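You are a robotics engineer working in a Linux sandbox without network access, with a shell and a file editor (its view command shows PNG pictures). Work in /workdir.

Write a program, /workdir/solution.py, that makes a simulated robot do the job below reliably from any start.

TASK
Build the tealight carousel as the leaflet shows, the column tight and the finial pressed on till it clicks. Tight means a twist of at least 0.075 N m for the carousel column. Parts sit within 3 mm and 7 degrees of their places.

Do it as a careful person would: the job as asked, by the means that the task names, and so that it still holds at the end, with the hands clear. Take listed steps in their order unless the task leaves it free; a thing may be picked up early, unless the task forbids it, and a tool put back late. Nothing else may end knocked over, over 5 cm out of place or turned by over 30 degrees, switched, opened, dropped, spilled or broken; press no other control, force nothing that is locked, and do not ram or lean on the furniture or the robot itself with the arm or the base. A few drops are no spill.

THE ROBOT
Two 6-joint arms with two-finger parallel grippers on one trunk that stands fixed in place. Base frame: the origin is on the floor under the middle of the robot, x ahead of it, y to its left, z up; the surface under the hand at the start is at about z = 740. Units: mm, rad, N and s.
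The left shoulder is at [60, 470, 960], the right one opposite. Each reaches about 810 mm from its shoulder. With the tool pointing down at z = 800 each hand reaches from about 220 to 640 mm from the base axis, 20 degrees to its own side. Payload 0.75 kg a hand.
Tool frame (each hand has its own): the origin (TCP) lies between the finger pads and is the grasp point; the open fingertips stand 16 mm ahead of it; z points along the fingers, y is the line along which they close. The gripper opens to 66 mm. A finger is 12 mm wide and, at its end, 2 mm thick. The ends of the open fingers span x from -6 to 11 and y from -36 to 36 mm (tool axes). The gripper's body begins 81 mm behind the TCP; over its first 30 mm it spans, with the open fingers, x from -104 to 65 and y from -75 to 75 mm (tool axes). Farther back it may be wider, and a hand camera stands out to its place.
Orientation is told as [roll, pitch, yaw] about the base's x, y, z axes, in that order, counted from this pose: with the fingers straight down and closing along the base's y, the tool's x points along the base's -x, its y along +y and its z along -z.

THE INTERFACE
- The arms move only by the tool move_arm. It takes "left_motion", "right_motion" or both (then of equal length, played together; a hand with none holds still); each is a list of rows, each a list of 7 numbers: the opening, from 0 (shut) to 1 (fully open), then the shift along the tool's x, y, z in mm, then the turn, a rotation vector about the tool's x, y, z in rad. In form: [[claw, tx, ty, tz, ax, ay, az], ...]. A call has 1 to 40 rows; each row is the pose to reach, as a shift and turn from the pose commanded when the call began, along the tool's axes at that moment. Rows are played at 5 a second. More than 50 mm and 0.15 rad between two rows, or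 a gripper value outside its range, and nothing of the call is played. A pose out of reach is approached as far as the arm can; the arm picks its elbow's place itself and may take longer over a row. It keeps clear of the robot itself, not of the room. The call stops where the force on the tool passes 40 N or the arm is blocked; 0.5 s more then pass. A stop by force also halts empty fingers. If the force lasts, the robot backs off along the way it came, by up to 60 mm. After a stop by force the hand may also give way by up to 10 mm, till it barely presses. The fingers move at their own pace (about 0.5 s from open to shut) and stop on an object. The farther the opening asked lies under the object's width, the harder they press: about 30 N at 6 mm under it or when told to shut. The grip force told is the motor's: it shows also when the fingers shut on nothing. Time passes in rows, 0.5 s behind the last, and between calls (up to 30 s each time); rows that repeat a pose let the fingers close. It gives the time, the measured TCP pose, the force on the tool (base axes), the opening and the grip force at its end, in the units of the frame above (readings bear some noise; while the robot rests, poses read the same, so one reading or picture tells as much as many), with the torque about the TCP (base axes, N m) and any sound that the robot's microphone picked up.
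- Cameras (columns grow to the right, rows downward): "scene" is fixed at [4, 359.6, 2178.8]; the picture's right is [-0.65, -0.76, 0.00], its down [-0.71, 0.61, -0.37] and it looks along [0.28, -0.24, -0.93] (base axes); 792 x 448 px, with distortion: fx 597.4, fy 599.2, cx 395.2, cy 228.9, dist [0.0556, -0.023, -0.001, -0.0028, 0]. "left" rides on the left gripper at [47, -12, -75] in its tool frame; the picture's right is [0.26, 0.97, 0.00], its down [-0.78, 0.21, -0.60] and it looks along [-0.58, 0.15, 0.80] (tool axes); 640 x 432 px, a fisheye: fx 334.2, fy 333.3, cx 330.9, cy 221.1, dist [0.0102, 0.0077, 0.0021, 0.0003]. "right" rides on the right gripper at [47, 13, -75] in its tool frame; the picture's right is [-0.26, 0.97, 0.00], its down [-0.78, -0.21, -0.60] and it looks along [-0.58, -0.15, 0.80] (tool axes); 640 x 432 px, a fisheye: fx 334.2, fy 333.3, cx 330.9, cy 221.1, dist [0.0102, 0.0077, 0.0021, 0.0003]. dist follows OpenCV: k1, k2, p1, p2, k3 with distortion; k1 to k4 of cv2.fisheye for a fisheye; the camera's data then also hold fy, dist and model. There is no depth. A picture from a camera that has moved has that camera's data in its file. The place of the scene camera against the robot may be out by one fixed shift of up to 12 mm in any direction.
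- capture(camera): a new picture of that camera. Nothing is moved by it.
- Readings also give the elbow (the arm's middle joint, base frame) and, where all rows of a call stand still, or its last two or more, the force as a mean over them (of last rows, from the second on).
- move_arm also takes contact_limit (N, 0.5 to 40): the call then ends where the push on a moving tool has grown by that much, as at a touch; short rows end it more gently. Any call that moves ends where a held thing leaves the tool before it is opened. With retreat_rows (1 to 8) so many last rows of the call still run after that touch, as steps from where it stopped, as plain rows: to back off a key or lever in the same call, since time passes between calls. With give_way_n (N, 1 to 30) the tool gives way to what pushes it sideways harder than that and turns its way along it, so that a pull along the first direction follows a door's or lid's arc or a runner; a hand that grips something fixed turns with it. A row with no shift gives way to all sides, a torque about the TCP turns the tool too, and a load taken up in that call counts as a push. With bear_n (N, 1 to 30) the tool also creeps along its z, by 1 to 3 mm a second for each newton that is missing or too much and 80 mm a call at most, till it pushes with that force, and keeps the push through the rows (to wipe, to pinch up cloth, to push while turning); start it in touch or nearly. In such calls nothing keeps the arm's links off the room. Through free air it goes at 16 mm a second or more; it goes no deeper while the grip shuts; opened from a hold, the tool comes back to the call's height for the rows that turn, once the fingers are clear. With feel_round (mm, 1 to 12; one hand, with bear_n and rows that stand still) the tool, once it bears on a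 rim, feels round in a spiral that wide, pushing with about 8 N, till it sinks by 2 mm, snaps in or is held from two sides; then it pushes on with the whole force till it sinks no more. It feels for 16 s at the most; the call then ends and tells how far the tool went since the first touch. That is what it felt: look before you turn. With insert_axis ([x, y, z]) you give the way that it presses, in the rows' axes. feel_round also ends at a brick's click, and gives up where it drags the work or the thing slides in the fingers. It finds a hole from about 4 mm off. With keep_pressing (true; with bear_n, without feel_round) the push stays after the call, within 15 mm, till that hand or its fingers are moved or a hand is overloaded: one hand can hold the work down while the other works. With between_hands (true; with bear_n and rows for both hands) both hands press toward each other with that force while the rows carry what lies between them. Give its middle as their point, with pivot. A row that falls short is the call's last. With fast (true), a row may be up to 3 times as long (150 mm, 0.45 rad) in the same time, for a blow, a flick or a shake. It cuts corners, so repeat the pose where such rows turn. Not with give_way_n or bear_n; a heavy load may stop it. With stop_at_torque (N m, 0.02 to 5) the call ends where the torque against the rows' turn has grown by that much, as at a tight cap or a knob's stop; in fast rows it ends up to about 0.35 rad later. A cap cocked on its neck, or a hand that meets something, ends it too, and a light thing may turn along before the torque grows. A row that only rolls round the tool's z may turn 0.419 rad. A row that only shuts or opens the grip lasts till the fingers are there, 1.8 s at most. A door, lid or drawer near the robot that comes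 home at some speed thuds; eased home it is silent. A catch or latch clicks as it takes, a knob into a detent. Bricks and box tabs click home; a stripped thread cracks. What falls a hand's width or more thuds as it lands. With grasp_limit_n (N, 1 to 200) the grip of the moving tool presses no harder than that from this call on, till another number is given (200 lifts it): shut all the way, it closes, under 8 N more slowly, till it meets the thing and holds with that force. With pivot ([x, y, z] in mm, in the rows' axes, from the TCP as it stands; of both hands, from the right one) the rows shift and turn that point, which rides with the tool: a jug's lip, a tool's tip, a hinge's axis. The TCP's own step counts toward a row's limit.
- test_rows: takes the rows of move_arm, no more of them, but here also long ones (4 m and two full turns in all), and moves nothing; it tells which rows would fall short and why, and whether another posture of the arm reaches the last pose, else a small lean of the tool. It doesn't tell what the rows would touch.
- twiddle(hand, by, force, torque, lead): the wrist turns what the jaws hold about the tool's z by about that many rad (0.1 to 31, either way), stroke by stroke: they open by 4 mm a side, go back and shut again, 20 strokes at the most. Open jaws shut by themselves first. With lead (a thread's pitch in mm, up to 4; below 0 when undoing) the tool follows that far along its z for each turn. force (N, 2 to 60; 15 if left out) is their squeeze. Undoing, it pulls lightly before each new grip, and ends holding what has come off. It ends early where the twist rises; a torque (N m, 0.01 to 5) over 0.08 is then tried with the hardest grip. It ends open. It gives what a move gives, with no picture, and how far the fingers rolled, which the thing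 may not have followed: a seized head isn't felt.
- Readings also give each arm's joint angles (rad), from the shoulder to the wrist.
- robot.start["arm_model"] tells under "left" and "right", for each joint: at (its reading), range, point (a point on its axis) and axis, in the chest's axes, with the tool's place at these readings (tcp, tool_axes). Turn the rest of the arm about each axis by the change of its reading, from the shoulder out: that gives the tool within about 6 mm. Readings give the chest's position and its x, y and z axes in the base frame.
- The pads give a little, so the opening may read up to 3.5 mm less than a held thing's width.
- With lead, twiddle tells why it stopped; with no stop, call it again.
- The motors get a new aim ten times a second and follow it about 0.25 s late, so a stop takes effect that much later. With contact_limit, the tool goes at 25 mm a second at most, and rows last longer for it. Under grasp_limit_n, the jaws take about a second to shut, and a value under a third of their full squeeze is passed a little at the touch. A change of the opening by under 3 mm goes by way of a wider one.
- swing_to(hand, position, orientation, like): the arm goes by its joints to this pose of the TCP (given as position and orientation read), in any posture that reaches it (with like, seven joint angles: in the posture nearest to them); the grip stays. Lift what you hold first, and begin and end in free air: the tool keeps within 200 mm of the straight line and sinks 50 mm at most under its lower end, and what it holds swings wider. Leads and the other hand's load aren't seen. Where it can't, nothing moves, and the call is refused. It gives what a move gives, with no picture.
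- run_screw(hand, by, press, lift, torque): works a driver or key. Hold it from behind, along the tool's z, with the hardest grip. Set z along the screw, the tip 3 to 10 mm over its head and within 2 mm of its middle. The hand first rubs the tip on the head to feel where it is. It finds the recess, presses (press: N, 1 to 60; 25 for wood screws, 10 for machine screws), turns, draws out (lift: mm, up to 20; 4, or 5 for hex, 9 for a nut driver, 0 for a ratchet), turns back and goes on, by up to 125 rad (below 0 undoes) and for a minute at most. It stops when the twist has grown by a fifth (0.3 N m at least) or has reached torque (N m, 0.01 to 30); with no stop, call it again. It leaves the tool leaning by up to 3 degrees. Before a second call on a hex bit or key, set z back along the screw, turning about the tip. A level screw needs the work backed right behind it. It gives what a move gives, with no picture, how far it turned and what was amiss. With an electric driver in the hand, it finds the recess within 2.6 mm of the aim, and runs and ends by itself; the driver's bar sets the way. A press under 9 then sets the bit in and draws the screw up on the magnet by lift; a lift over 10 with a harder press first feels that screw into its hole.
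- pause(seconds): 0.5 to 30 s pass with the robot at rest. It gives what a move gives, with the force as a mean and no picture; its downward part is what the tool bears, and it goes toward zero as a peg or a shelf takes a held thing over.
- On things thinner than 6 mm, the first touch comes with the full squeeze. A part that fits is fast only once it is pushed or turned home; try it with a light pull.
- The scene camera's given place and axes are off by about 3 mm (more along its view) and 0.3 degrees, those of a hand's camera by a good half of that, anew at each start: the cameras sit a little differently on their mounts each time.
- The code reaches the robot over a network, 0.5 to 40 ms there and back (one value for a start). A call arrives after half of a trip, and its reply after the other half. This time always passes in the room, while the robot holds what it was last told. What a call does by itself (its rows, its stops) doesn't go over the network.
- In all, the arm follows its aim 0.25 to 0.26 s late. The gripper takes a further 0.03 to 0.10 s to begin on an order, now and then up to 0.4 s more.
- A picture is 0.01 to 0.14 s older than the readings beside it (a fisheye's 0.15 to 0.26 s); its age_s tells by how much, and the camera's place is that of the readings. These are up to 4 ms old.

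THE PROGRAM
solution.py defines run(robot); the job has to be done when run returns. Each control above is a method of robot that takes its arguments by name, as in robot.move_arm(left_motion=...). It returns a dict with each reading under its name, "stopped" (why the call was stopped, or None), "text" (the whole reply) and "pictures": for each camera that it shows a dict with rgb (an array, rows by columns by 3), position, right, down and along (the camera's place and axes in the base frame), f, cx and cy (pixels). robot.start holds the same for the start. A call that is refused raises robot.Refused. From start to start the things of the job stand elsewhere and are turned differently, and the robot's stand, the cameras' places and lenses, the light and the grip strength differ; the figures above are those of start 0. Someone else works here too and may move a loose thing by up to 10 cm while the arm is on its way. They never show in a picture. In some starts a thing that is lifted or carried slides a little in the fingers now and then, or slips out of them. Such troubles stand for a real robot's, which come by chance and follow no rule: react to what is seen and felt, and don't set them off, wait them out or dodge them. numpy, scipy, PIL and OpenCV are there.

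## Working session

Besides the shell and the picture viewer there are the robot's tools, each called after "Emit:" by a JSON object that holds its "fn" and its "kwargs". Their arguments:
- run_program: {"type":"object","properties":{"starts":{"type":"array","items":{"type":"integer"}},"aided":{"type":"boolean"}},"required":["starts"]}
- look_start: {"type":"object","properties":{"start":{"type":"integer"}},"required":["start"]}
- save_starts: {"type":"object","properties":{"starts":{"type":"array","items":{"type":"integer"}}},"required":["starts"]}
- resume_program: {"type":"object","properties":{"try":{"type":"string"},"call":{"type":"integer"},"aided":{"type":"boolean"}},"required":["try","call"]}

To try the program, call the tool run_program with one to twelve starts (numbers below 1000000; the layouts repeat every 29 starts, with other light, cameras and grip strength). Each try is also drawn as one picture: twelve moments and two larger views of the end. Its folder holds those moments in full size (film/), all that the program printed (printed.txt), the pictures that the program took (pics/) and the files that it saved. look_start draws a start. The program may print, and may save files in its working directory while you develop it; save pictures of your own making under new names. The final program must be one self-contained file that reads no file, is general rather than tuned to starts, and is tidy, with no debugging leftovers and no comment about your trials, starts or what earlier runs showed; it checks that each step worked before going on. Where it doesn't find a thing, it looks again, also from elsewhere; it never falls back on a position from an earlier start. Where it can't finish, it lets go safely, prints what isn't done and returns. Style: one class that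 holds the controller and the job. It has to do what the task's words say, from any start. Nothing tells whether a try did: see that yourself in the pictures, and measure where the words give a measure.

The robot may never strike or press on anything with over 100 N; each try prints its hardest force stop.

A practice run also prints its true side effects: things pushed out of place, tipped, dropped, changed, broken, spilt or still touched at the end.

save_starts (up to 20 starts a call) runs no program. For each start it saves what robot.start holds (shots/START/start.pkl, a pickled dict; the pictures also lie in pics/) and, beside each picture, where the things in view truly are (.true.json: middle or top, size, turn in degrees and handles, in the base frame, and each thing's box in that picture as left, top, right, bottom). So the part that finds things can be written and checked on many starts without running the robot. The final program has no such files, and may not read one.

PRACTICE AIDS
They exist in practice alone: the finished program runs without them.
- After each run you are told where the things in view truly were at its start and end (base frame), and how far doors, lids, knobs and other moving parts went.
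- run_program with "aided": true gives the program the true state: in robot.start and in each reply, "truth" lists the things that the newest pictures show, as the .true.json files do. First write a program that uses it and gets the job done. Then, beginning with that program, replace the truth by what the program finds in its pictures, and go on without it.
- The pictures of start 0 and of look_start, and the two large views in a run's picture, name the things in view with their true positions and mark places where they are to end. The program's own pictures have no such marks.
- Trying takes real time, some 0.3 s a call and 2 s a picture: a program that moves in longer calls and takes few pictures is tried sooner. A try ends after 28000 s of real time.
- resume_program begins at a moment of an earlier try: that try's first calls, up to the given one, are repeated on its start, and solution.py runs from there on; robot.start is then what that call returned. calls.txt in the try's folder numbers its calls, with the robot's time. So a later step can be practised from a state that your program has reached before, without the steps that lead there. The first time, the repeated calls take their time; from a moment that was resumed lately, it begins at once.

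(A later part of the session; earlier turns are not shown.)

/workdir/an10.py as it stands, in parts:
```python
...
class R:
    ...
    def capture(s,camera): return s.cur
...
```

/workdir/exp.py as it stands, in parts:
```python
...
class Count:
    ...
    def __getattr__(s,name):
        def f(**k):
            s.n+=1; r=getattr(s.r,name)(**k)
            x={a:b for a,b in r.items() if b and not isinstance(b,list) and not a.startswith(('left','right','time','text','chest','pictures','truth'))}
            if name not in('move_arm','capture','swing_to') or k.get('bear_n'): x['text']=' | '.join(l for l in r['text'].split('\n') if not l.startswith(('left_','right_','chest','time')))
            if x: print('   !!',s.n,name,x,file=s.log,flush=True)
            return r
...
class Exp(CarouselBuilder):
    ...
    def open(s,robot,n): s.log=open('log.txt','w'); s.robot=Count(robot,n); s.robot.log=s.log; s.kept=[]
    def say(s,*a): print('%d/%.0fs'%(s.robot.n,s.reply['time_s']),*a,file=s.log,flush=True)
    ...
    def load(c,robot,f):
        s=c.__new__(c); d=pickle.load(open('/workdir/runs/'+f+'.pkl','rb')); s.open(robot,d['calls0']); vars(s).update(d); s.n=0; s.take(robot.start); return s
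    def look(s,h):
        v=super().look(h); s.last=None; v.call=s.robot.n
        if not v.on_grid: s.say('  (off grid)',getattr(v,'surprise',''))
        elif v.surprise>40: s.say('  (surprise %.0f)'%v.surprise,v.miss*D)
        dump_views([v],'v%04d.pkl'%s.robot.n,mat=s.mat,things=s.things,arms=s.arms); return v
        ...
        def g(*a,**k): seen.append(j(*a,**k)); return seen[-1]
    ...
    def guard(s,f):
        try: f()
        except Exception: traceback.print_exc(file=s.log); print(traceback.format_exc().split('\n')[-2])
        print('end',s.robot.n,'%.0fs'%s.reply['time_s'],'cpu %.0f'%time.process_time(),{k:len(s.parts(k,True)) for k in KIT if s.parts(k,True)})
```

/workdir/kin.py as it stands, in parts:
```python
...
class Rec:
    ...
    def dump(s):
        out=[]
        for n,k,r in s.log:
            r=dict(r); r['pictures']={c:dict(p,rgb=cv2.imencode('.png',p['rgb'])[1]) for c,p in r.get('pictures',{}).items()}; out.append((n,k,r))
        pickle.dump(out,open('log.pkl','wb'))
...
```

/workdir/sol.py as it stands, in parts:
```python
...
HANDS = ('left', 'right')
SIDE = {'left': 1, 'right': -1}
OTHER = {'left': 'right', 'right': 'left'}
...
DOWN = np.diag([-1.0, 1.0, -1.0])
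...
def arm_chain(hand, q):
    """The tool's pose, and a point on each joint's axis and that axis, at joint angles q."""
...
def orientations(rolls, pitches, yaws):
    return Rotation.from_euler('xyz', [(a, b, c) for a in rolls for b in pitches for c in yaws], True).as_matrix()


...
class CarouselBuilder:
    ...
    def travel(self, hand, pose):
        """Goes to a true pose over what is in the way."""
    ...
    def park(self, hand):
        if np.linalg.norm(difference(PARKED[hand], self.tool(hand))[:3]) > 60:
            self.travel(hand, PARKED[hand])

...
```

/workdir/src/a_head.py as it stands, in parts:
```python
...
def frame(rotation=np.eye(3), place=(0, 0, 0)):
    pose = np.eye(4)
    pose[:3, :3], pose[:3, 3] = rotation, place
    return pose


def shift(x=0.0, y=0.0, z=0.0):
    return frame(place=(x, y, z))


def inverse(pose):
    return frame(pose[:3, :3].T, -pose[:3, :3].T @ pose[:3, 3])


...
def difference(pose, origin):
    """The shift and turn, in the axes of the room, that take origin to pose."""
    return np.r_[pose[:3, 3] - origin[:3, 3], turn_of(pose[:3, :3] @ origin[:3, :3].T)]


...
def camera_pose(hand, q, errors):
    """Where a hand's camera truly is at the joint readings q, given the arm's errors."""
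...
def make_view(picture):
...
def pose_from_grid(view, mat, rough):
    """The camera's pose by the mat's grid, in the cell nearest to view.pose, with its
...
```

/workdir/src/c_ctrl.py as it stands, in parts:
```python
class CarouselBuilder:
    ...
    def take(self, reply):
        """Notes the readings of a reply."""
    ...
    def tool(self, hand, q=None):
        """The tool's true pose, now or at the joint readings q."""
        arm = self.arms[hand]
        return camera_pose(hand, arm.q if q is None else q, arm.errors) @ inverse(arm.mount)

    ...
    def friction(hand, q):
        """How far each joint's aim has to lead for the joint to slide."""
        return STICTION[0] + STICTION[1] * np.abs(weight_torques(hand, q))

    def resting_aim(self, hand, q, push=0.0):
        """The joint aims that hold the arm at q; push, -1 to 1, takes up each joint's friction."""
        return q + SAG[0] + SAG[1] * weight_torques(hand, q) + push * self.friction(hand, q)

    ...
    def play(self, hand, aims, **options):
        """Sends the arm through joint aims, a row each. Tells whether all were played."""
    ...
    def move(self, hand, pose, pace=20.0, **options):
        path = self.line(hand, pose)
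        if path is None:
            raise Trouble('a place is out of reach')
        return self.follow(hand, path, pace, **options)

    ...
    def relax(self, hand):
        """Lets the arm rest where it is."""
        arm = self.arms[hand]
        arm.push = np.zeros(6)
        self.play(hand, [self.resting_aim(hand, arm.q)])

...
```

```bash
cd /workdir && cat > solution.py <<'E'
import sys; sys.path.append('/workdir')
from exp import *
np.set_printoptions(precision=1,floatmode='fixed',formatter={'float':lambda v:'%6.1f'%v})
def run(robot):
    s=Exp.load(robot,'016_start0/m6')
    def f():
        for h in HANDS[1:]:
            a=s.arms[h]; s.park(OTHER[h]); a.claw=.3; k=SIDE[h]
            T=frame(orientations([0],[-25],[50])[0]@DOWN,[400,0,940]); s.travel(h,shift(z=25)@T); s.move(h,shift(z=8)@T,6,relax=False)
            s.say('fr',s.friction(h,a.q)*1000)
            def go(step,rows=1,n=1):
                for i in range(n):
                    q=a.q.copy(); s0=a.aim.copy(); s.play(h,[s0+np.array(step)/1000*(j+1)/rows for j in range(rows)]); s.say('cmd',np.array(step,float),'dq',(a.q-q)*1000,'lag',(a.aim-s.resting_aim(h,a.q))*1000)
            go([0]*6,1,3)
            go([0,2,0,0,0,0],1,10)
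            go([0,4,0,0,0,0],4,4)
            go([0,0,0,0,2,0],1,6)
            go([0,0,0,0,-2,0],1,6)
            go([0,0,0,2,0,0],1,5)
            go([0,0,0,-2,0,0],1,5)
            s.relax(h); go([0]*6,1,2)
            go([0,0,0,0,2,0],1,5)
            go([0,0,0,0,-2,0],1,5)
            go([0,3,0,0,0,0],1,10)
    s.guard(f)
E
```

```text
(no output)
```

Emit:
{"fn": "resume_program", "kwargs": {"try": "016_start0", "call": 223}}

```text
start 0: the program ran to its end; ended at 333 s after 65 calls; force stops 0; side effects: none; picture: runs/023_start0/film.png
truly, at the start (base frame, mm): beeswax tealight middle [293.0, 33.0, 756.0], turned 152.0 degrees; beeswax tealight middle [282.0, 170.0, 756.0], turned 135.0 degrees; beeswax tealight middle [322.0, -122.0, 756.0], turned -161.0 degrees; beeswax tealight middle [315.0, -302.0, 756.0], turned -165.0 degrees; carousel base middle [509.0, -19.0, 764.0], turned 175.0 degrees; green deck middle [293.0, 264.0, 761.0], turned -4.0 degrees; wooden tulip middle [527.0, -213.0, 767.0], turned -109.0 degrees; wooden tulip middle [299.0, -246.0, 767.0], turned 76.0 degrees; wooden tulip middle [312.0, -192.0, 767.0], turned -148.0 degrees; vane hub middle [564.0, -160.0, 758.0], turned -90.0 degrees; card vane middle [370.0, 420.0, 747.0], turned 138.0 degrees; card vane middle [405.0, 255.0, 769.0], turned 0.0 degrees; card vane middle [542.0, 413.0, 754.0], turned -13.0 degrees; card vane middle [456.0, -175.0, 762.0], turned -95.0 degrees; card vane middle [645.0, -360.0, 758.0], turned -86.0 degrees; card vane middle [517.0, -369.0, 752.0], turned -67.0 degrees
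truly, at the end (base frame, mm): beeswax tealight middle [361.0, 32.0, 778.0], turned 163.0 degrees; beeswax tealight middle [451.0, 25.0, 778.0], turned 41.0 degrees; beeswax tealight middle [353.0, -57.0, 778.0], turned 178.0 degrees; beeswax tealight middle [442.0, -65.0, 778.0], turned -38.0 degrees; carousel base middle [401.0, -17.0, 764.0], turned 175.0 degrees; green deck middle [293.0, 264.0, 761.0], turned -4.0 degrees; wooden tulip middle [527.0, -213.0, 767.0], turned -109.0 degrees; wooden tulip middle [299.0, -246.0, 767.0], turned 76.0 degrees; wooden tulip middle [312.0, -192.0, 767.0], turned -148.0 degrees; vane hub middle [564.0, -160.0, 758.0], turned -90.0 degrees; card vane middle [370.0, 420.0, 747.0], turned 138.0 degrees; card vane middle [405.0, 255.0, 769.0], turned 0.0 degrees; card vane middle [542.0, 413.0, 754.0], turned -13.0 degrees; card vane middle [456.0, -175.0, 762.0], turned -95.0 degrees; card vane middle [645.0, -360.0, 758.0], turned -86.0 degrees; card vane middle [517.0, -369.0, 752.0], turned -67.0 degrees
end 288 333s cpu 2 {'base': 1, 'tealight': 4, 'column': 1}
```

```bash
cd /workdir && cut -d' ' -f2- runs/023_start0/log.txt | sed 's/  */ /g'
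```

```text
fr [ 4.0 13.4 7.5 1.8 2.0 5.5]
cmd [ 0.0 0.0 0.0 0.0 0.0 0.0] dq [ -0.4 -0.7 3.1 0.0 -4.4 -0.4] lag [ -1.9 14.2 6.2 -4.1 -0.3 -0.2]
cmd [ 0.0 0.0 0.0 0.0 0.0 0.0] dq [ 0.7 1.8 -3.4 -0.1 4.7 0.7] lag [ -2.6 12.5 9.6 -4.0 -5.0 -0.9]
cmd [ 0.0 0.0 0.0 0.0 0.0 0.0] dq [ -0.1 -0.1 0.9 0.1 -0.8 -0.2] lag [ -2.4 12.6 8.7 -4.1 -4.2 -0.7]
cmd [ 0.0 2.0 0.0 0.0 0.0 0.0] dq [ -0.7 -0.5 3.8 0.2 -5.3 -0.8] lag [ -1.8 15.1 4.9 -4.3 1.1 0.0]
cmd [ 0.0 2.0 0.0 0.0 0.0 0.0] dq [ 0.0 2.7 1.4 -0.0 -4.0 0.1] lag [ -1.8 14.5 3.5 -4.3 5.1 -0.0]
cmd [ 0.0 2.0 0.0 0.0 0.0 0.0] dq [ 0.6 0.8 2.4 -1.0 2.8 1.3] lag [ -2.4 15.7 1.1 -3.2 2.3 -1.3]
cmd [ 0.0 2.0 0.0 0.0 0.0 0.0] dq [ -0.9 4.2 -2.1 2.2 3.9 -2.0] lag [ -1.4 13.5 3.2 -5.5 -1.6 0.7]
cmd [ 0.0 2.0 0.0 0.0 0.0 0.0] dq [ -0.4 -0.0 1.5 0.4 -5.5 -1.6] lag [ -1.0 15.6 1.7 -5.9 3.8 2.3]
cmd [ 0.0 2.0 0.0 0.0 0.0 0.0] dq [ 0.6 1.0 2.4 -0.4 -4.4 0.7] lag [ -1.6 16.6 -0.7 -5.5 8.2 1.6]
cmd [ 0.0 2.0 0.0 0.0 0.0 0.0] dq [ 0.4 5.5 -0.2 -2.2 6.8 3.0] lag [ -2.0 13.1 -0.5 -3.2 1.3 -1.4]
cmd [ 0.0 2.0 0.0 0.0 0.0 0.0] dq [ -0.9 0.5 -0.5 2.9 -0.2 -2.6] lag [ -1.2 14.6 -0.0 -6.2 1.5 1.1]
cmd [ 0.0 2.0 0.0 0.0 0.0 0.0] dq [ 0.4 -0.1 1.3 -1.7 -4.2 1.3] lag [ -1.6 16.7 -1.4 -4.5 5.7 -0.1]
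cmd [ 0.0 2.0 0.0 0.0 0.0 0.0] dq [ -0.3 3.0 -0.5 0.2 -1.5 -0.3] lag [ -1.3 15.8 -0.9 -4.7 7.1 0.2]
cmd [ 0.0 4.0 0.0 0.0 0.0 0.0] dq [ -0.4 4.6 -0.7 0.0 9.1 0.0] lag [ -0.9 15.1 -0.2 -4.7 -2.0 0.2]
cmd [ 0.0 4.0 0.0 0.0 0.0 0.0] dq [ 0.0 1.3 2.2 -0.4 -7.6 0.1] lag [ -1.0 17.8 -2.4 -4.4 5.6 0.1]
cmd [ 0.0 4.0 0.0 0.0 0.0 0.0] dq [ -0.4 8.4 -1.7 1.3 7.3 -0.7] lag [ -0.6 13.5 -0.7 -5.7 -1.8 0.8]
cmd [ 0.0 4.0 0.0 0.0 0.0 0.0] dq [ -0.0 0.9 2.9 -0.2 -5.7 0.0] lag [ -0.6 16.6 -3.6 -5.6 3.9 0.8]
cmd [ 0.0 0.0 0.0 0.0 2.0 0.0] dq [ -0.3 1.2 -2.2 0.3 3.0 -0.5] lag [ -0.2 15.4 -1.4 -5.9 2.9 1.3]
cmd [ 0.0 0.0 0.0 0.0 2.0 0.0] dq [ 0.7 -0.2 1.1 -2.7 1.2 2.4] lag [ -1.0 15.6 -2.5 -3.2 3.7 -1.1]
cmd [ 0.0 0.0 0.0 0.0 2.0 0.0] dq [ -0.0 0.9 -0.1 0.0 -0.8 -0.0] lag [ -0.9 14.7 -2.4 -3.2 6.5 -1.1]
cmd [ 0.0 0.0 0.0 0.0 2.0 0.0] dq [ -0.1 0.4 0.0 0.3 2.6 -0.2] lag [ -0.9 14.4 -2.4 -3.5 5.8 -0.9]
cmd [ 0.0 0.0 0.0 0.0 2.0 0.0] dq [ -0.1 -0.2 0.7 0.1 -0.5 -0.1] lag [ -0.7 14.5 -3.0 -3.5 8.3 -0.8]
cmd [ 0.0 0.0 0.0 0.0 2.0 0.0] dq [ -0.1 0.5 -1.0 0.2 2.5 -0.2] lag [ -0.6 14.1 -2.0 -3.8 7.8 -0.5]
cmd [ 0.0 0.0 0.0 0.0 -2.0 0.0] dq [ -0.3 0.3 -0.3 0.3 2.0 -0.4] lag [ -0.3 13.8 -1.7 -4.1 3.7 -0.2]
cmd [ 0.0 0.0 0.0 0.0 -2.0 0.0] dq [ 0.0 0.1 0.2 -0.0 -0.3 0.0] lag [ -0.3 13.7 -1.9 -4.1 2.0 -0.2]
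cmd [ 0.0 0.0 0.0 0.0 -2.0 0.0] dq [ -0.1 1.0 0.1 0.4 3.9 -0.2] lag [ -0.3 12.7 -2.0 -4.5 -3.9 0.0]
cmd [ 0.0 0.0 0.0 0.0 -2.0 0.0] dq [ -0.1 0.9 -0.3 0.2 1.4 -0.2] lag [ -0.1 11.8 -1.8 -4.8 -7.3 0.2]
cmd [ 0.0 0.0 0.0 0.0 -2.0 0.0] dq [ 0.2 0.1 -0.1 -1.0 -10.9 0.5] lag [ -0.3 11.7 -1.6 -3.8 1.7 -0.2]
cmd [ 0.0 0.0 0.0 0.0 -2.0 0.0] dq [ -0.3 -0.1 0.1 0.1 -0.0 -0.3] lag [ -0.0 11.8 -1.7 -3.9 -0.2 0.1]
cmd [ 0.0 0.0 0.0 2.0 0.0 0.0] dq [ 0.0 0.1 0.2 -0.0 -0.3 0.0] lag [ -0.0 11.7 -1.9 -1.9 0.0 0.1]
cmd [ 0.0 0.0 0.0 2.0 0.0 0.0] dq [ 0.2 0.0 -0.0 -1.7 0.2 -0.6] lag [ -0.2 11.7 -1.9 1.8 -0.1 0.8]
cmd [ 0.0 0.0 0.0 2.0 0.0 0.0] dq [ 0.1 0.4 -0.3 -0.1 -0.1 0.1] lag [ -0.4 11.3 -1.6 3.9 -0.0 0.6]
cmd [ 0.0 0.0 0.0 2.0 0.0 0.0] dq [ -0.9 0.1 -0.0 8.6 -0.6 -2.3] lag [ 0.6 11.2 -1.6 -2.8 0.6 2.9]
cmd [ 0.0 0.0 0.0 2.0 0.0 0.0] dq [ 0.6 -0.2 0.8 0.5 -0.6 1.2] lag [ -0.1 11.4 -2.3 -1.3 1.2 1.7]
cmd [ 0.0 0.0 0.0 -2.0 0.0 0.0] dq [ 0.0 0.1 0.2 0.0 -0.3 -0.0] lag [ -0.1 11.3 -2.5 -3.3 1.5 1.7]
cmd [ 0.0 0.0 0.0 -2.0 0.0 0.0] dq [ 0.0 0.1 0.2 0.0 -0.3 -0.0] lag [ -0.1 11.3 -2.7 -5.3 1.7 1.7]
cmd [ 0.0 0.0 0.0 -2.0 0.0 0.0] dq [ -0.8 -0.2 0.6 -9.0 -1.8 -1.8] lag [ 0.7 11.4 -3.3 1.8 3.5 3.5]
cmd [ 0.0 0.0 0.0 -2.0 0.0 0.0] dq [ 0.7 -0.1 0.5 -2.8 -0.3 2.4] lag [ 0.0 11.5 -3.8 2.7 3.8 1.2]
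cmd [ 0.0 0.0 0.0 -2.0 0.0 0.0] dq [ -0.2 0.2 -0.4 0.1 0.1 -0.2] lag [ 0.2 11.3 -3.4 0.6 3.6 1.3]
cmd [ 0.0 0.0 0.0 0.0 0.0 0.0] dq [ 0.0 0.0 0.0 0.0 0.0 0.0] lag [ 0.5 -0.8 1.9 -0.4 -3.1 0.6]
cmd [ 0.0 0.0 0.0 0.0 0.0 0.0] dq [ 0.0 -0.1 -0.2 0.0 0.3 -0.0] lag [ 0.5 -0.7 2.1 -0.4 -3.4 0.6]
cmd [ 0.0 0.0 0.0 0.0 2.0 0.0] dq [ 0.0 -1.2 2.5 -0.2 -3.3 0.1] lag [ 0.4 0.4 -0.4 -0.2 2.0 0.5]
cmd [ 0.0 0.0 0.0 0.0 2.0 0.0] dq [ 0.1 0.8 -0.7 -0.1 -1.1 0.1] lag [ 0.3 -0.3 0.3 -0.1 5.0 0.4]
cmd [ 0.0 0.0 0.0 0.0 2.0 0.0] dq [ 0.0 0.0 0.0 0.0 0.0 0.0] lag [ 0.3 -0.3 0.3 -0.1 7.0 0.4]
cmd [ 0.0 0.0 0.0 0.0 2.0 0.0] dq [ 0.2 0.6 -1.4 -1.5 8.9 0.3] lag [ 0.1 -1.0 1.7 1.4 0.1 0.0]
cmd [ 0.0 0.0 0.0 0.0 2.0 0.0] dq [ 0.0 -0.7 1.1 -0.1 -1.4 0.1] lag [ 0.1 -0.3 0.7 1.5 3.5 -0.0]
cmd [ 0.0 0.0 0.0 0.0 -2.0 0.0] dq [ -0.1 -0.3 0.5 0.1 -0.2 -0.1] lag [ 0.2 -0.0 0.2 1.5 1.7 0.1]
cmd [ 0.0 0.0 0.0 0.0 -2.0 0.0] dq [ -0.0 0.6 -1.2 0.1 1.7 -0.1] lag [ 0.2 -0.6 1.4 1.4 -2.0 0.2]
cmd [ 0.0 0.0 0.0 0.0 -2.0 0.0] dq [ -0.0 -0.1 -0.2 0.0 0.3 -0.0] lag [ 0.2 -0.5 1.6 1.4 -4.3 0.2]
cmd [ 0.0 0.0 0.0 0.0 -2.0 0.0] dq [ 0.5 -1.1 1.4 -2.7 -5.2 1.0] lag [ -0.2 0.6 0.2 4.1 -1.1 -0.8]
cmd [ 0.0 0.0 0.0 0.0 -2.0 0.0] dq [ -0.5 -0.7 1.1 1.1 -4.5 -1.2] lag [ 0.2 1.3 -1.0 2.9 1.5 0.3]
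cmd [ 0.0 3.0 0.0 0.0 0.0 0.0] dq [ 0.1 0.5 -1.0 -1.8 -0.5 2.1] lag [ 0.2 3.8 -0.0 4.8 2.0 -1.7]
cmd [ 0.0 3.0 0.0 0.0 0.0 0.0] dq [ -0.1 0.5 0.1 8.5 -3.1 -2.6] lag [ 0.3 6.3 -0.1 -3.8 5.1 0.8]
cmd [ 0.0 3.0 0.0 0.0 0.0 0.0] dq [ 0.0 -0.3 1.1 1.1 -2.8 -0.7] lag [ 0.3 9.6 -1.2 -4.9 8.0 1.5]
cmd [ 0.0 3.0 0.0 0.0 0.0 0.0] dq [ 0.2 0.6 -1.0 -1.0 4.5 0.9] lag [ 0.1 12.0 -0.2 -3.9 3.4 0.7]
cmd [ 0.0 3.0 0.0 0.0 0.0 0.0] dq [ 0.1 0.1 0.3 -0.2 -2.4 0.2] lag [ -0.0 14.9 -0.5 -3.7 5.9 0.5]
cmd [ 0.0 3.0 0.0 0.0 0.0 0.0] dq [ -0.0 -0.6 3.4 0.0 -2.8 -0.1] lag [ 0.0 18.5 -4.0 -3.7 8.7 0.5]
cmd [ 0.0 3.0 0.0 0.0 0.0 0.0] dq [ -0.1 3.7 1.4 -0.2 7.0 0.3] lag [ 0.2 17.9 -5.4 -3.5 1.6 0.2]
cmd [ 0.0 3.0 0.0 0.0 0.0 0.0] dq [ -0.2 4.2 -1.0 0.1 -3.2 -0.2] lag [ 0.4 16.7 -4.4 -3.6 4.9 0.5]
cmd [ 0.0 3.0 0.0 0.0 0.0 0.0] dq [ 0.2 0.5 0.4 0.1 1.1 0.2] lag [ 0.2 19.2 -4.8 -3.7 3.8 0.3]
cmd [ 0.0 3.0 0.0 0.0 0.0 0.0] dq [ -0.4 2.1 -0.1 1.1 -6.0 -1.2] lag [ 0.6 20.1 -4.7 -4.8 9.8 1.5]
```

```bash
cd /workdir && cat > solution.py <<'E'
import sys; sys.path.append('/workdir')
from exp import *
np.set_printoptions(precision=1,floatmode='fixed',formatter={'float':lambda v:'%6.1f'%v})
def run(robot):
    s=Exp.load(robot,'016_start0/m6'); data=[]
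    def f():
        for h in HANDS[1:]:
            a=s.arms[h]; s.park(OTHER[h]); a.claw=.3; k=SIDE[h]
            T=frame(orientations([0],[-25],[50])[0]@DOWN,[400,0,940]); s.travel(h,shift(z=25)@T); s.relax(h)
            def go(step,n=1,via=[]):
                for i in range(n):
                    s0=a.aim.copy(); s.play(h,[s0+np.array(v)/1000 for v in via]+[s0+np.array(step)/1000]*3)
                    data.append((step,a.aim.copy(),a.q.copy(),{k:v for k,v in s.reply.items() if k.startswith(h)}))
            go([0]*6,3)
            go([0,0,0,0,1,0],16)
            go([0,0,0,0,-1,0],20)
            go([0,0,0,1,0,0],16)
            go([0,0,0,0,0,2],16)
            go([0,0,0,0,1,0],12,[[0,0,0,0,-20,0]]*2)
            go([0,0,0,1,0,0],12,[[0,0,0,-20,0,0]]*2)
            go([0,1,0,0,0,0],30)
    s.guard(f); pickle.dump(data,open('d.pkl','wb'))
E
cat > an11.py <<'E'
from sol import *
import pickle,sys
d=pickle.load(open('runs/%s/d.pkl'%sys.argv[1],'rb')); h='right'
f=lambda v,p=1:' '.join('%5.*f'%(p,x) for x in v)
q0=d[0][2]; a0=d[0][1]; t0=None
for step,aim,q,r in d:
    told=np.delete(r[h+'_joint angles'],2)*np.where([1,0,0,1,0,1],-SIDE[h],1); t0=told if t0 is None else t0
    T,P,A=arm_chain(h,q); tau=np.cross(A,T[:3,3]-P)@np.array(r[h+'_contact_force'])/1000+A@np.array(r[h+'_wrist_torque'])
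    j=np.abs(step).argmax()
    print('j%d aim %5.1f q %5.1f |told'%(j+1,(aim-a0)[j]*1000,(q-q0)[j]*1000),f((told-t0)*1000,0),'|tau',f(tau,2))
E
```

```text
(no output)
```

Emit:
{"fn": "resume_program", "kwargs": {"try": "016_start0", "call": 223}}

```text
start 0: the program ran to its end; ended at 435 s after 128 calls; force stops 0; side effects: none; picture: runs/024_start0/film.png
truly, at the start (base frame, mm): beeswax tealight middle [293.0, 33.0, 756.0], turned 152.0 degrees; beeswax tealight middle [282.0, 170.0, 756.0], turned 135.0 degrees; beeswax tealight middle [322.0, -122.0, 756.0], turned -161.0 degrees; beeswax tealight middle [315.0, -302.0, 756.0], turned -165.0 degrees; carousel base middle [509.0, -19.0, 764.0], turned 175.0 degrees; green deck middle [293.0, 264.0, 761.0], turned -4.0 degrees; wooden tulip middle [527.0, -213.0, 767.0], turned -109.0 degrees; wooden tulip middle [299.0, -246.0, 767.0], turned 76.0 degrees; wooden tulip middle [312.0, -192.0, 767.0], turned -148.0 degrees; vane hub middle [564.0, -160.0, 758.0], turned -90.0 degrees; card vane middle [370.0, 420.0, 747.0], turned 138.0 degrees; card vane middle [405.0, 255.0, 769.0], turned 0.0 degrees; card vane middle [542.0, 413.0, 754.0], turned -13.0 degrees; card vane middle [456.0, -175.0, 762.0], turned -95.0 degrees; card vane middle [645.0, -360.0, 758.0], turned -86.0 degrees; card vane middle [517.0, -369.0, 752.0], turned -67.0 degrees
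truly, at the end (base frame, mm): beeswax tealight middle [361.0, 32.0, 778.0], turned 163.0 degrees; beeswax tealight middle [451.0, 25.0, 778.0], turned 41.0 degrees; beeswax tealight middle [353.0, -57.0, 778.0], turned 178.0 degrees; beeswax tealight middle [442.0, -65.0, 778.0], turned -38.0 degrees; carousel base middle [401.0, -17.0, 764.0], turned 175.0 degrees; green deck middle [293.0, 264.0, 761.0], turned -4.0 degrees; wooden tulip middle [527.0, -213.0, 767.0], turned -109.0 degrees; wooden tulip middle [299.0, -246.0, 767.0], turned 76.0 degrees; wooden tulip middle [312.0, -192.0, 767.0], turned -148.0 degrees; vane hub middle [564.0, -160.0, 758.0], turned -90.0 degrees; card vane middle [370.0, 420.0, 747.0], turned 138.0 degrees; card vane middle [405.0, 255.0, 769.0], turned 0.0 degrees; card vane middle [542.0, 413.0, 754.0], turned -13.0 degrees; card vane middle [456.0, -175.0, 762.0], turned -95.0 degrees; card vane middle [645.0, -360.0, 758.0], turned -86.0 degrees; card vane middle [517.0, -369.0, 752.0], turned -67.0 degrees
end 351 435s cpu 3 {'base': 1, 'tealight': 4, 'column': 1}
```

```bash
cd /workdir && python3 an11.py 024_start0 | sed 's/  */ /g'
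```

```text
j1 aim 0.0 q 0.0 |told 0 0 0 0 0 0 |tau 0.13 0.33 0.14 0.01 0.02 -0.04
j1 aim 0.0 q 0.0 |told 0 0 0 0 0 0 |tau -0.39 0.42 -0.04 -0.11 -0.15 -0.04
j1 aim 0.0 q -0.2 |told 0 0 0 -2 0 0 |tau -0.26 -0.03 -0.31 -0.09 -0.22 -0.03
j5 aim 1.0 q 1.0 |told 0 0 0 -2 0 0 |tau -0.07 -0.13 -0.39 -0.03 -0.24 -0.00
j5 aim 2.0 q 1.6 |told 0 0 0 -2 0 0 |tau -0.06 0.20 0.06 0.01 -0.01 0.00
j5 aim 3.0 q -0.9 |told 0 0 0 -2 -2 0 |tau 0.28 -0.01 -1.41 0.04 -1.02 -0.04
j5 aim 4.0 q 7.6 |told 0 0 0 -2 7 0 |tau -0.08 0.42 0.85 0.03 0.46 0.02
j5 aim 5.0 q 4.8 |told 0 0 0 -2 7 0 |tau -0.07 -0.43 -0.60 0.00 -0.29 0.01
j5 aim 6.0 q 5.1 |told 0 0 0 -2 7 0 |tau -0.18 -0.27 -0.16 -0.01 -0.02 0.03
j5 aim 7.0 q 5.1 |told 0 0 0 -2 7 0 |tau 0.10 -0.10 -0.60 0.05 -0.40 0.04
j5 aim 8.0 q 5.4 |told 0 0 0 -2 7 0 |tau 0.05 -0.28 -0.33 0.03 -0.12 -0.02
j5 aim 9.0 q 5.4 |told 0 0 0 -2 5 0 |tau -0.68 0.28 -0.10 -0.17 -0.15 0.02
j5 aim 10.0 q 5.7 |told 0 0 0 -2 5 0 |tau 0.27 -0.69 -1.66 0.08 -0.96 0.00
j5 aim 11.0 q 14.5 |told 0 0 0 -2 14 0 |tau -0.27 0.74 0.74 -0.04 0.27 0.01
j5 aim 12.0 q 13.1 |told 0 0 0 -2 14 0 |tau -0.82 0.42 0.64 -0.21 0.33 0.02
j5 aim 13.0 q 13.6 |told 0 0 0 -2 14 0 |tau -0.14 0.23 0.54 0.01 0.34 0.03
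j5 aim 14.0 q 14.2 |told 0 0 0 -2 14 0 |tau -0.07 0.03 -0.39 0.04 -0.27 0.03
j5 aim 15.0 q 14.2 |told 0 0 0 -2 14 0 |tau -0.07 -0.34 -0.53 0.02 -0.22 0.04
j5 aim 16.0 q 17.8 |told 0 0 0 5 17 0 |tau -0.09 0.09 0.38 -0.04 0.22 0.02
j5 aim 15.0 q 17.8 |told -2 -2 0 5 17 0 |tau -0.00 0.14 0.39 -0.00 0.20 0.05
j5 aim 14.0 q 18.4 |told -2 -2 0 3 17 0 |tau 0.04 0.46 -0.14 0.09 -0.22 0.06
j5 aim 13.0 q 18.7 |told -2 -2 0 3 17 0 |tau -0.56 0.74 -0.05 -0.08 -0.26 0.07
j5 aim 12.0 q 18.7 |told -2 -2 0 3 17 0 |tau 0.03 -0.32 -0.65 0.11 -0.32 0.08
j5 aim 11.0 q 19.1 |told -2 -2 0 3 17 0 |tau -0.07 0.67 1.16 0.02 0.63 0.04
j5 aim 10.0 q 16.7 |told -2 -2 -1 3 17 0 |tau 0.05 0.57 1.11 0.06 0.63 0.05
j5 aim 9.0 q 17.0 |told -2 -2 -1 3 17 0 |tau -0.03 0.76 1.13 0.03 0.59 0.04
j5 aim 8.0 q 18.1 |told -2 -2 -1 3 17 0 |tau -0.20 0.04 0.54 0.05 0.44 0.10
j5 aim 7.0 q 18.7 |told -2 -2 -1 3 17 0 |tau -0.01 0.62 0.87 0.05 0.45 0.05
j5 aim 6.0 q 15.8 |told -2 -2 -1 3 17 0 |tau 0.17 -0.00 0.63 0.09 0.50 0.05
j5 aim 5.0 q 4.3 |told -2 -2 -1 2 5 0 |tau -0.34 0.01 -0.40 -0.08 -0.25 -0.00
j5 aim 4.0 q 4.3 |told -2 -2 -1 2 5 0 |tau 0.33 -0.11 -0.25 0.12 -0.12 -0.01
j5 aim 3.0 q 4.3 |told -2 -2 -1 2 5 0 |tau 0.45 -0.08 -0.22 0.14 -0.09 -0.02
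j5 aim 2.0 q 4.6 |told -2 -2 -1 2 5 0 |tau -0.08 -0.08 -0.41 -0.01 -0.24 -0.00
j5 aim 1.0 q 6.7 |told -2 -2 -1 2 5 0 |tau -0.38 -0.15 -0.31 -0.10 -0.15 0.02
j5 aim 0.0 q 6.7 |told -2 -2 -1 2 5 0 |tau -0.17 0.11 -0.14 -0.05 -0.09 -0.02
j5 aim -1.0 q 7.2 |told -2 -2 -3 2 5 0 |tau -0.37 0.63 1.40 -0.09 0.81 -0.01
j5 aim -2.0 q 5.1 |told -2 -2 -3 0 5 0 |tau -0.24 0.21 0.58 -0.01 0.44 0.03
j5 aim -3.0 q 5.4 |told -2 -2 -3 0 3 0 |tau -0.23 0.44 0.59 -0.03 0.36 0.04
j5 aim -4.0 q 5.6 |told -2 -2 -3 0 3 0 |tau -0.11 -0.19 0.01 0.00 0.14 -0.00
j4 aim 1.0 q 3.3 |told -2 -2 -3 0 3 0 |tau -0.12 0.19 0.51 0.00 0.38 0.01
j4 aim 2.0 q 3.0 |told -2 -2 -3 0 3 0 |tau 0.37 0.44 0.56 0.11 0.33 -0.01
j4 aim 3.0 q 6.4 |told -2 -2 -3 5 2 0 |tau -0.05 -0.00 0.24 -0.04 0.26 0.02
j4 aim 4.0 q 6.4 |told -2 -2 -3 5 2 0 |tau -0.17 -0.05 0.22 -0.05 0.23 0.03
j4 aim 5.0 q 6.4 |told -2 -2 -3 5 2 0 |tau -0.12 0.22 0.37 -0.05 0.24 0.02
j4 aim 6.0 q 6.5 |told -2 -2 -3 5 2 0 |tau 0.09 0.75 0.79 -0.02 0.38 -0.02
j4 aim 7.0 q 6.5 |told -2 -2 -3 5 2 0 |tau -0.11 -0.28 -0.20 -0.03 -0.01 0.02
j4 aim 8.0 q 6.5 |told -2 -2 -3 5 2 0 |tau -0.15 -0.16 -0.21 -0.07 -0.10 -0.02
j4 aim 9.0 q 6.5 |told -2 -2 -3 5 2 0 |tau 0.29 0.35 0.20 0.06 0.06 0.00
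j4 aim 10.0 q 6.4 |told -2 -2 -3 5 2 0 |tau 0.28 0.09 0.00 0.09 0.02 0.02
j4 aim 11.0 q 12.8 |told -2 -2 -3 10 -7 0 |tau 0.18 -1.05 -1.65 0.05 -0.83 -0.02
j4 aim 12.0 q 12.7 |told -2 -2 -3 10 -7 0 |tau 0.08 -0.13 -1.39 -0.02 -0.97 -0.02
j4 aim 13.0 q 12.8 |told -2 -2 -1 10 -7 0 |tau 0.22 -0.28 -1.24 0.04 -0.81 0.00
j4 aim 14.0 q 12.7 |told -2 -2 -1 10 -7 0 |tau -0.29 -1.00 -1.27 -0.10 -0.58 -0.02
j4 aim 15.0 q 12.8 |told -2 -2 -1 10 -7 0 |tau 0.23 -0.15 -0.59 0.05 -0.33 -0.01
j4 aim 16.0 q 20.0 |told -2 -2 -1 17 -4 0 |tau 0.25 0.09 0.66 0.06 0.44 0.03
j6 aim 2.0 q -2.6 |told -2 -2 -1 17 -4 0 |tau -0.07 0.92 1.20 -0.01 0.54 0.03
j6 aim 4.0 q -2.5 |told -2 -2 -1 17 -4 0 |tau 0.17 0.22 0.53 0.04 0.30 0.03
j6 aim 6.0 q -2.4 |told -2 -2 -1 17 -4 0 |tau -0.32 0.45 0.75 -0.09 0.39 0.03
j6 aim 8.0 q -2.6 |told -2 -2 -1 17 -4 0 |tau -0.42 0.38 0.52 -0.15 0.22 0.01
j6 aim 10.0 q 0.9 |told -2 -2 -3 21 3 2 |tau 0.19 0.94 1.68 -0.04 0.93 -0.08
j6 aim 12.0 q 0.7 |told -2 -2 -3 21 3 2 |tau -0.03 0.31 1.14 -0.10 0.74 -0.06
j6 aim 14.0 q 0.7 |told -2 -2 -3 21 3 2 |tau 0.33 0.23 1.18 0.03 0.82 -0.06
j6 aim 16.0 q 0.9 |told -2 -2 -3 21 3 2 |tau 0.18 0.23 0.87 -0.02 0.57 -0.06
j6 aim 18.0 q 0.7 |told -2 -2 -5 21 3 2 |tau 0.35 0.31 0.79 0.01 0.53 -0.06
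j6 aim 20.0 q 0.5 |told -2 -2 -5 22 -2 3 |tau 0.14 -0.17 -0.99 -0.04 -0.62 -0.08
j6 aim 22.0 q 7.9 |told -2 -2 -3 19 -4 9 |tau -0.04 -0.01 -0.07 -0.06 -0.09 -0.09
j6 aim 24.0 q 7.9 |told -2 -2 -3 19 -4 9 |tau 0.49 0.50 0.13 0.12 -0.13 -0.08
j6 aim 26.0 q 10.1 |told -2 -2 -3 21 -2 12 |tau -0.16 0.36 0.12 -0.15 -0.07 -0.10
j6 aim 28.0 q 10.0 |told -2 -2 -3 21 -2 12 |tau 0.26 0.34 0.20 -0.03 -0.00 -0.12
j6 aim 30.0 q 10.0 |told -2 -2 -3 21 -2 12 |tau 0.05 0.01 -0.05 -0.10 -0.07 -0.09
j6 aim 32.0 q 24.0 |told -2 -2 -3 21 -2 26 |tau 0.15 -0.11 -0.29 0.02 -0.22 -0.08
j5 aim -3.0 q -5.4 |told -2 -2 -3 19 -7 26 |tau -0.19 -0.17 -0.34 -0.07 -0.24 -0.02
j5 aim -2.0 q -4.7 |told -2 -2 -3 17 -5 26 |tau -0.21 -0.18 -0.50 -0.05 -0.37 0.00
j5 aim -1.0 q -2.3 |told -2 -2 -1 15 -4 26 |tau -0.55 -0.26 -0.41 -0.16 -0.28 -0.01
j5 aim 0.0 q -2.8 |told -2 -2 -1 17 -4 26 |tau -0.23 -0.20 -0.55 -0.07 -0.38 -0.02
j5 aim 1.0 q -4.4 |told -2 -2 -1 14 -5 26 |tau 0.05 -1.29 -1.72 0.02 -0.90 -0.01
j5 aim 2.0 q 5.1 |told -2 -2 -1 19 5 26 |tau 0.17 0.30 0.91 0.06 0.55 0.01
j5 aim 3.0 q -5.7 |told -2 -2 -1 17 -5 26 |tau -0.24 -1.11 -2.12 -0.07 -1.25 0.00
j5 aim 4.0 q -6.0 |told -2 -2 -1 14 -5 26 |tau -0.07 -0.42 -1.29 -0.01 -0.88 -0.05
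j5 aim 5.0 q 4.4 |told -2 -2 -1 21 5 28 |tau -0.84 0.71 0.60 -0.17 0.15 0.03
j5 aim 6.0 q 5.0 |told -2 -2 -1 19 3 28 |tau -0.23 -0.40 -0.59 -0.03 -0.39 -0.01
j5 aim 7.0 q 6.8 |told -2 -2 -1 15 7 28 |tau -0.04 0.01 0.11 -0.02 0.06 -0.03
j5 aim 8.0 q 1.8 |told -2 -2 -1 15 2 28 |tau -0.41 -0.49 -1.39 -0.06 -0.94 0.03
j4 aim 17.0 q 21.7 |told -2 -2 -1 17 10 28 |tau 0.15 0.73 0.86 0.06 0.33 0.03
j4 aim 18.0 q 17.2 |told -2 -2 -1 14 10 28 |tau 0.55 -0.44 -0.40 0.09 -0.11 -0.05
j4 aim 19.0 q 21.3 |told -2 -2 -1 19 9 28 |tau 0.30 -0.05 0.13 0.08 0.09 0.00
j4 aim 20.0 q 21.5 |told -2 -2 -1 19 9 28 |tau 0.21 0.15 0.30 0.06 0.13 0.02
j4 aim 21.0 q 25.1 |told -2 -2 -1 22 5 29 |tau 0.17 0.70 0.56 0.06 0.12 0.03
j4 aim 22.0 q 22.8 |told -2 -2 -1 21 7 29 |tau -0.37 -0.31 -0.35 -0.16 -0.21 -0.02
j4 aim 23.0 q 23.0 |told -2 -2 -1 19 9 29 |tau -0.02 0.05 0.39 -0.04 0.26 -0.02
j4 aim 24.0 q 24.7 |told -2 -2 -1 24 3 29 |tau 0.06 -0.45 -0.65 -0.00 -0.37 0.01
j4 aim 25.0 q 30.3 |told -2 -2 -1 26 7 29 |tau 0.24 -0.32 -0.41 0.07 -0.16 0.01
j4 aim 26.0 q 27.3 |told -2 -2 -1 24 10 29 |tau 0.89 0.49 0.68 0.14 0.41 -0.08
j4 aim 27.0 q 24.3 |told -2 -2 -1 22 10 29 |tau 0.00 0.48 1.46 -0.04 0.89 -0.04
j4 aim 28.0 q 30.0 |told -2 -2 -3 26 12 29 |tau 0.16 0.71 1.57 0.01 0.90 -0.01
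j2 aim 1.0 q -2.2 |told 0 -2 -3 26 12 29 |tau -0.16 0.65 1.43 -0.09 0.84 -0.02
j2 aim 2.0 q -2.2 |told 0 -2 -3 26 10 29 |tau 0.24 -0.36 -0.19 0.07 0.04 0.01
j2 aim 3.0 q -2.2 |told 0 -2 -3 26 10 29 |tau 0.22 0.20 -0.17 0.08 -0.16 0.03
j2 aim 4.0 q -1.9 |told 0 -2 -3 28 9 29 |tau -0.34 -0.19 -0.42 -0.12 -0.18 0.01
j2 aim 5.0 q -1.9 |told 0 -2 -3 28 7 29 |tau -0.05 -0.38 -0.63 0.01 -0.28 0.02
j2 aim 6.0 q -1.3 |told 0 -2 -1 28 5 29 |tau 0.09 -0.24 -0.93 0.03 -0.59 -0.01
j2 aim 7.0 q -2.2 |told 0 -2 -1 26 12 29 |tau -0.13 0.14 1.33 -0.04 0.95 -0.03
j2 aim 8.0 q -1.8 |told 0 -2 -3 26 12 29 |tau -0.13 -0.30 0.90 -0.02 0.79 0.01
j2 aim 9.0 q -1.2 |told 0 0 -3 26 12 29 |tau 0.09 0.70 1.55 0.03 1.01 -0.02
j2 aim 10.0 q -1.2 |told 0 0 -3 26 12 29 |tau -0.07 0.19 1.23 -0.01 0.95 0.01
j2 aim 11.0 q -0.5 |told 0 0 -3 26 7 29 |tau -0.51 -0.86 -0.76 -0.15 -0.21 -0.02
j2 aim 12.0 q -0.0 |told 0 0 -3 26 7 29 |tau 0.09 -0.65 -0.33 0.03 0.07 -0.02
j2 aim 13.0 q 0.8 |told 0 0 -1 24 7 31 |tau -0.20 -0.73 -0.01 -0.03 0.24 -0.01
j2 aim 14.0 q -0.3 |told 0 0 -1 24 7 31 |tau 0.31 -0.36 0.22 0.12 0.27 -0.00
j2 aim 15.0 q 3.4 |told 0 4 -1 24 7 31 |tau -0.17 -0.91 0.21 -0.04 0.55 -0.02
j2 aim 16.0 q 3.5 |told 0 4 -1 24 7 31 |tau -0.04 -0.27 0.57 -0.03 0.56 -0.05
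j2 aim 17.0 q 5.8 |told 0 7 -3 24 12 31 |tau -0.05 -0.21 0.69 -0.01 0.60 -0.01
j2 aim 18.0 q 6.1 |told 0 7 -3 24 12 31 |tau 0.16 -0.27 0.23 0.06 0.33 -0.04
j2 aim 19.0 q 6.8 |told 0 9 -3 24 10 31 |tau 0.44 0.57 1.41 0.16 0.96 0.01
j2 aim 20.0 q 7.1 |told 0 9 -3 24 10 31 |tau -0.27 -0.46 0.55 -0.11 0.67 -0.05
j2 aim 21.0 q 8.4 |told 0 9 -3 24 7 31 |tau -0.21 -0.98 -0.84 -0.03 -0.23 -0.01
j2 aim 22.0 q 11.9 |told 0 12 -3 24 9 31 |tau -0.34 -0.07 1.25 -0.11 0.96 -0.03
j2 aim 23.0 q 11.9 |told 0 12 -3 22 9 31 |tau -0.15 -0.08 1.00 -0.09 0.77 -0.07
j2 aim 24.0 q 12.3 |told 0 12 -3 22 9 31 |tau -0.42 -0.36 0.52 -0.10 0.59 0.01
j2 aim 25.0 q 14.8 |told 0 16 -3 22 12 31 |tau -0.42 0.04 1.60 -0.12 1.18 -0.01
j2 aim 26.0 q 15.3 |told 0 16 -3 22 12 31 |tau 0.02 0.63 1.78 -0.01 1.11 -0.01
j2 aim 27.0 q 17.2 |told 0 18 -3 22 12 31 |tau -0.12 -0.05 1.14 -0.07 0.94 -0.04
j2 aim 28.0 q 17.0 |told 2 18 -3 22 10 31 |tau 0.03 -0.42 -0.09 0.01 0.14 -0.01
j2 aim 29.0 q 16.8 |told 2 18 -3 22 10 31 |tau -0.16 -0.41 -0.14 0.01 0.10 0.02
j2 aim 30.0 q 17.6 |told 2 18 -3 22 9 31 |tau -0.13 -0.70 -0.18 -0.05 0.21 -0.06
```

```bash
cd /workdir && cat > solution.py <<'E'
import sys; sys.path.append('/workdir')
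from exp import *
np.set_printoptions(precision=1,floatmode='fixed',formatter={'float':lambda v:'%5.1f'%v})
def run(robot):
    s=Exp.load(robot,'016_start0/m6'); data=[]
    def f():
        for h in HANDS[1:]:
            a=s.arms[h]; s.park(OTHER[h]); a.claw=1.; k=SIDE[h]
            T=frame(orientations([0],[-25],[50])[0]@DOWN,[400,-150,830]); s.travel(h,shift(z=25)@T); s.relax(h); s.look(h)
            q0=a.q.copy(); T0=s.tool(h)
            def rep(tag,pic=True):
                r=s.reply; q=a.q; T,P,A=arm_chain(h,q); tau=np.cross(A,T[:3,3]-P)@np.array(r[h+'_contact_force'])/1000+A@np.array(r[h+'_wrist_torque']); x=''
                if pic:
                    time.sleep(.25); v=make_view(s.robot.capture(camera=h)['pictures'][h]); v.pose=camera_pose(h,a.q,a.errors); g=pose_from_grid(v,s.mat,False)
                    x=difference(g[0]@inverse(a.mount),T0)*[1,1,1,1000,1000,1000]
                s.say(tag,(q-q0)*1000,'%.2f'%tau[4],difference(s.tool(h),T0)*[1,1,1,1000,1000,1000],x)
            for i in range(14):
                s.play(h,[a.aim+np.array([0,1.5,0,0,0,0])/1000]); rep('step')
                if i%4==1:
                    for j in range(3): s.take(s.robot.pause(seconds=.53)); rep('  pause',j==2)
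    s.guard(f)
E
```

```text
(no output)
```

Emit:
{"fn": "resume_program", "kwargs": {"try": "016_start0", "call": 223}}

```text
start 0: the program ran to its end; ended at 314 s after 48 calls; force stops 0; side effects: none; picture: runs/025_start0/film.png
truly, at the start (base frame, mm): beeswax tealight middle [293.0, 33.0, 756.0], turned 152.0 degrees; beeswax tealight middle [282.0, 170.0, 756.0], turned 135.0 degrees; beeswax tealight middle [322.0, -122.0, 756.0], turned -161.0 degrees; beeswax tealight middle [315.0, -302.0, 756.0], turned -165.0 degrees; carousel base middle [509.0, -19.0, 764.0], turned 175.0 degrees; green deck middle [293.0, 264.0, 761.0], turned -4.0 degrees; wooden tulip middle [527.0, -213.0, 767.0], turned -109.0 degrees; wooden tulip middle [299.0, -246.0, 767.0], turned 76.0 degrees; wooden tulip middle [312.0, -192.0, 767.0], turned -148.0 degrees; vane hub middle [564.0, -160.0, 758.0], turned -90.0 degrees; card vane middle [370.0, 420.0, 747.0], turned 138.0 degrees; card vane middle [405.0, 255.0, 769.0], turned 0.0 degrees; card vane middle [542.0, 413.0, 754.0], turned -13.0 degrees; card vane middle [456.0, -175.0, 762.0], turned -95.0 degrees; card vane middle [645.0, -360.0, 758.0], turned -86.0 degrees; card vane middle [517.0, -369.0, 752.0], turned -67.0 degrees
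truly, at the end (base frame, mm): beeswax tealight middle [361.0, 32.0, 778.0], turned 163.0 degrees; beeswax tealight middle [451.0, 25.0, 778.0], turned 41.0 degrees; beeswax tealight middle [353.0, -57.0, 778.0], turned 178.0 degrees; beeswax tealight middle [442.0, -65.0, 778.0], turned -38.0 degrees; carousel base middle [401.0, -17.0, 764.0], turned 175.0 degrees; green deck middle [293.0, 264.0, 761.0], turned -4.0 degrees; wooden tulip middle [527.0, -213.0, 767.0], turned -109.0 degrees; wooden tulip middle [299.0, -246.0, 767.0], turned 76.0 degrees; wooden tulip middle [312.0, -192.0, 767.0], turned -148.0 degrees; vane hub middle [564.0, -160.0, 758.0], turned -90.0 degrees; card vane middle [370.0, 420.0, 747.0], turned 138.0 degrees; card vane middle [405.0, 255.0, 769.0], turned 0.0 degrees; card vane middle [542.0, 413.0, 754.0], turned -13.0 degrees; card vane middle [456.0, -175.0, 762.0], turned -95.0 degrees; card vane middle [645.0, -360.0, 758.0], turned -86.0 degrees; card vane middle [517.0, -369.0, 752.0], turned -67.0 degrees
end 271 313s cpu 4 {'base': 1, 'tealight': 4, 'column': 1}
```

```bash
cd /workdir && grep -v '!!' runs/025_start0/log.txt | cut -d' ' -f2- | sed 's/  */ /g'
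```

```text
step [ 0.0 -0.1 -0.8 -0.4 0.8 0.4] 0.20 [ 0.1 0.1 0.2 -0.0 0.0 -0.0] [ 0.1 0.1 0.1 -0.8 -0.7 -0.7]
step [ 0.4 -0.2 -0.2 -0.9 -1.8 2.9] 0.21 [ 0.3 0.3 0.3 1.5 -1.3 -1.9] [ 0.3 0.4 0.3 0.6 -1.4 -1.2]
 pause [ 0.4 -0.3 -0.1 -0.1 -2.8 2.2] 0.05 [ 0.4 0.4 0.4 2.3 -2.0 -1.9] 
 pause [ 0.4 -0.5 -0.2 -0.2 -2.5 2.3] 0.04 [ 0.4 0.4 0.5 2.3 -2.0 -1.9] 
 pause [ 0.2 -0.3 -0.5 -0.1 -2.4 2.1] -0.02 [ 0.5 0.4 0.5 2.3 -2.0 -1.9] [ 0.5 0.5 0.5 1.5 -1.9 -1.5]
step [ 0.3 -0.2 -0.1 2.3 -4.7 -1.0] -0.09 [ 0.6 0.7 0.5 3.8 -3.3 -0.9] [ 0.9 0.8 0.7 3.0 -4.2 -1.7]
step [ 1.1 -0.4 0.6 -1.9 -7.9 4.3] -0.24 [ 0.9 0.8 0.6 4.1 -6.0 -2.6] [ 1.2 1.0 0.8 4.0 -5.3 -2.2]
step [ 0.3 -0.3 0.6 8.9 -6.4 -3.4] 0.20 [ 0.4 1.2 0.6 7.6 -1.9 -3.1] [ 0.6 1.3 0.7 6.9 -2.1 -4.0]
step [ 0.3 -0.1 0.7 9.0 -6.7 -3.5] -0.02 [ 0.4 1.2 0.5 7.6 -1.9 -3.1] [ 0.7 1.3 0.7 6.8 -1.8 -4.0]
 pause [ 0.3 -0.1 0.7 9.0 -6.7 -3.5] 0.22 [ 0.4 1.2 0.5 7.6 -1.9 -3.1] 
 pause [ 0.1 -0.1 1.0 9.4 -7.1 -4.0] 0.30 [ 0.4 1.1 0.4 7.6 -1.9 -3.1] 
 pause [ 0.3 0.1 0.8 9.1 -7.0 -3.7] -0.10 [ 0.4 1.2 0.4 7.6 -1.9 -3.1] [ 0.6 1.2 0.6 6.6 -1.6 -3.1]
step [ -0.6 0.1 0.8 14.2 -6.3 -8.9] 0.08 [ 0.3 1.2 0.4 8.8 -0.5 -2.2] [ 0.6 1.3 0.5 6.9 -1.4 -2.7]
step [ -0.1 1.8 -0.3 11.3 -8.3 -6.9] -0.07 [ 0.7 1.5 0.1 8.4 -2.5 -2.0] [ 0.9 1.5 0.3 8.0 -2.9 -2.8]
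step [ -0.4 4.6 0.4 -3.7 -3.5 0.7] 0.66 [ 0.4 -0.5 -2.0 -3.3 -0.7 1.0] [ 0.6 -0.4 -2.0 -4.4 -1.1 0.8]
step [ -0.8 5.5 0.2 -2.2 -4.1 -2.0] 0.35 [ 0.5 -0.5 -2.3 -3.3 -0.6 2.0] [ 0.8 -0.3 -2.3 -4.9 -1.4 0.9]
 pause [ -1.0 5.9 0.0 -2.0 -4.2 -2.3] 0.46 [ 0.6 -0.5 -2.4 -3.3 -0.6 2.0] 
 pause [ -1.0 5.9 0.0 -2.0 -4.2 -2.3] 0.32 [ 0.6 -0.5 -2.4 -3.3 -0.6 2.0] 
 pause [ -0.8 6.2 -0.2 -2.1 -4.4 -2.1] 0.33 [ 0.6 -0.4 -2.5 -3.3 -0.6 2.0] [ 0.8 -0.3 -2.5 -4.7 -1.3 0.7]
step [ -0.8 6.2 -0.2 -2.1 -4.4 -2.1] 0.37 [ 0.6 -0.4 -2.5 -3.3 -0.6 2.0] [ 0.9 -0.2 -2.5 -4.8 -1.3 0.7]
step [ -0.4 7.7 -1.7 -3.2 -4.6 0.2] 0.39 [ 0.9 -0.1 -2.7 -3.3 -0.6 1.0] [ 1.0 -0.2 -2.6 -4.2 -2.0 0.4]
step [ -0.1 9.3 0.3 -2.4 -10.3 1.2] -0.03 [ 0.9 -0.0 -3.6 -1.8 -1.9 -0.9] [ 1.3 0.2 -3.5 -2.5 -1.8 -1.5]
step [ -0.1 12.6 -1.1 -1.0 -10.0 -0.2] 0.48 [ 0.9 0.2 -4.7 -2.7 0.1 -0.5] [ 0.6 -0.2 -5.1 -5.5 2.7 -1.7]
 pause [ 0.5 14.5 -0.4 -4.3 -3.7 5.1] 0.72 [ -0.4 -0.7 -6.3 -8.3 7.3 -1.8] 
 pause [ 0.5 14.8 -1.0 -4.4 -3.5 5.3] 0.63 [ -0.3 -0.6 -6.3 -8.3 7.3 -1.8] 
 pause [ 0.4 14.8 -1.4 -4.4 -3.1 5.2] 0.75 [ -0.2 -0.6 -6.2 -8.3 7.3 -1.8] [ 0.1 -0.5 -6.1 -8.8 7.5 -1.0]
```

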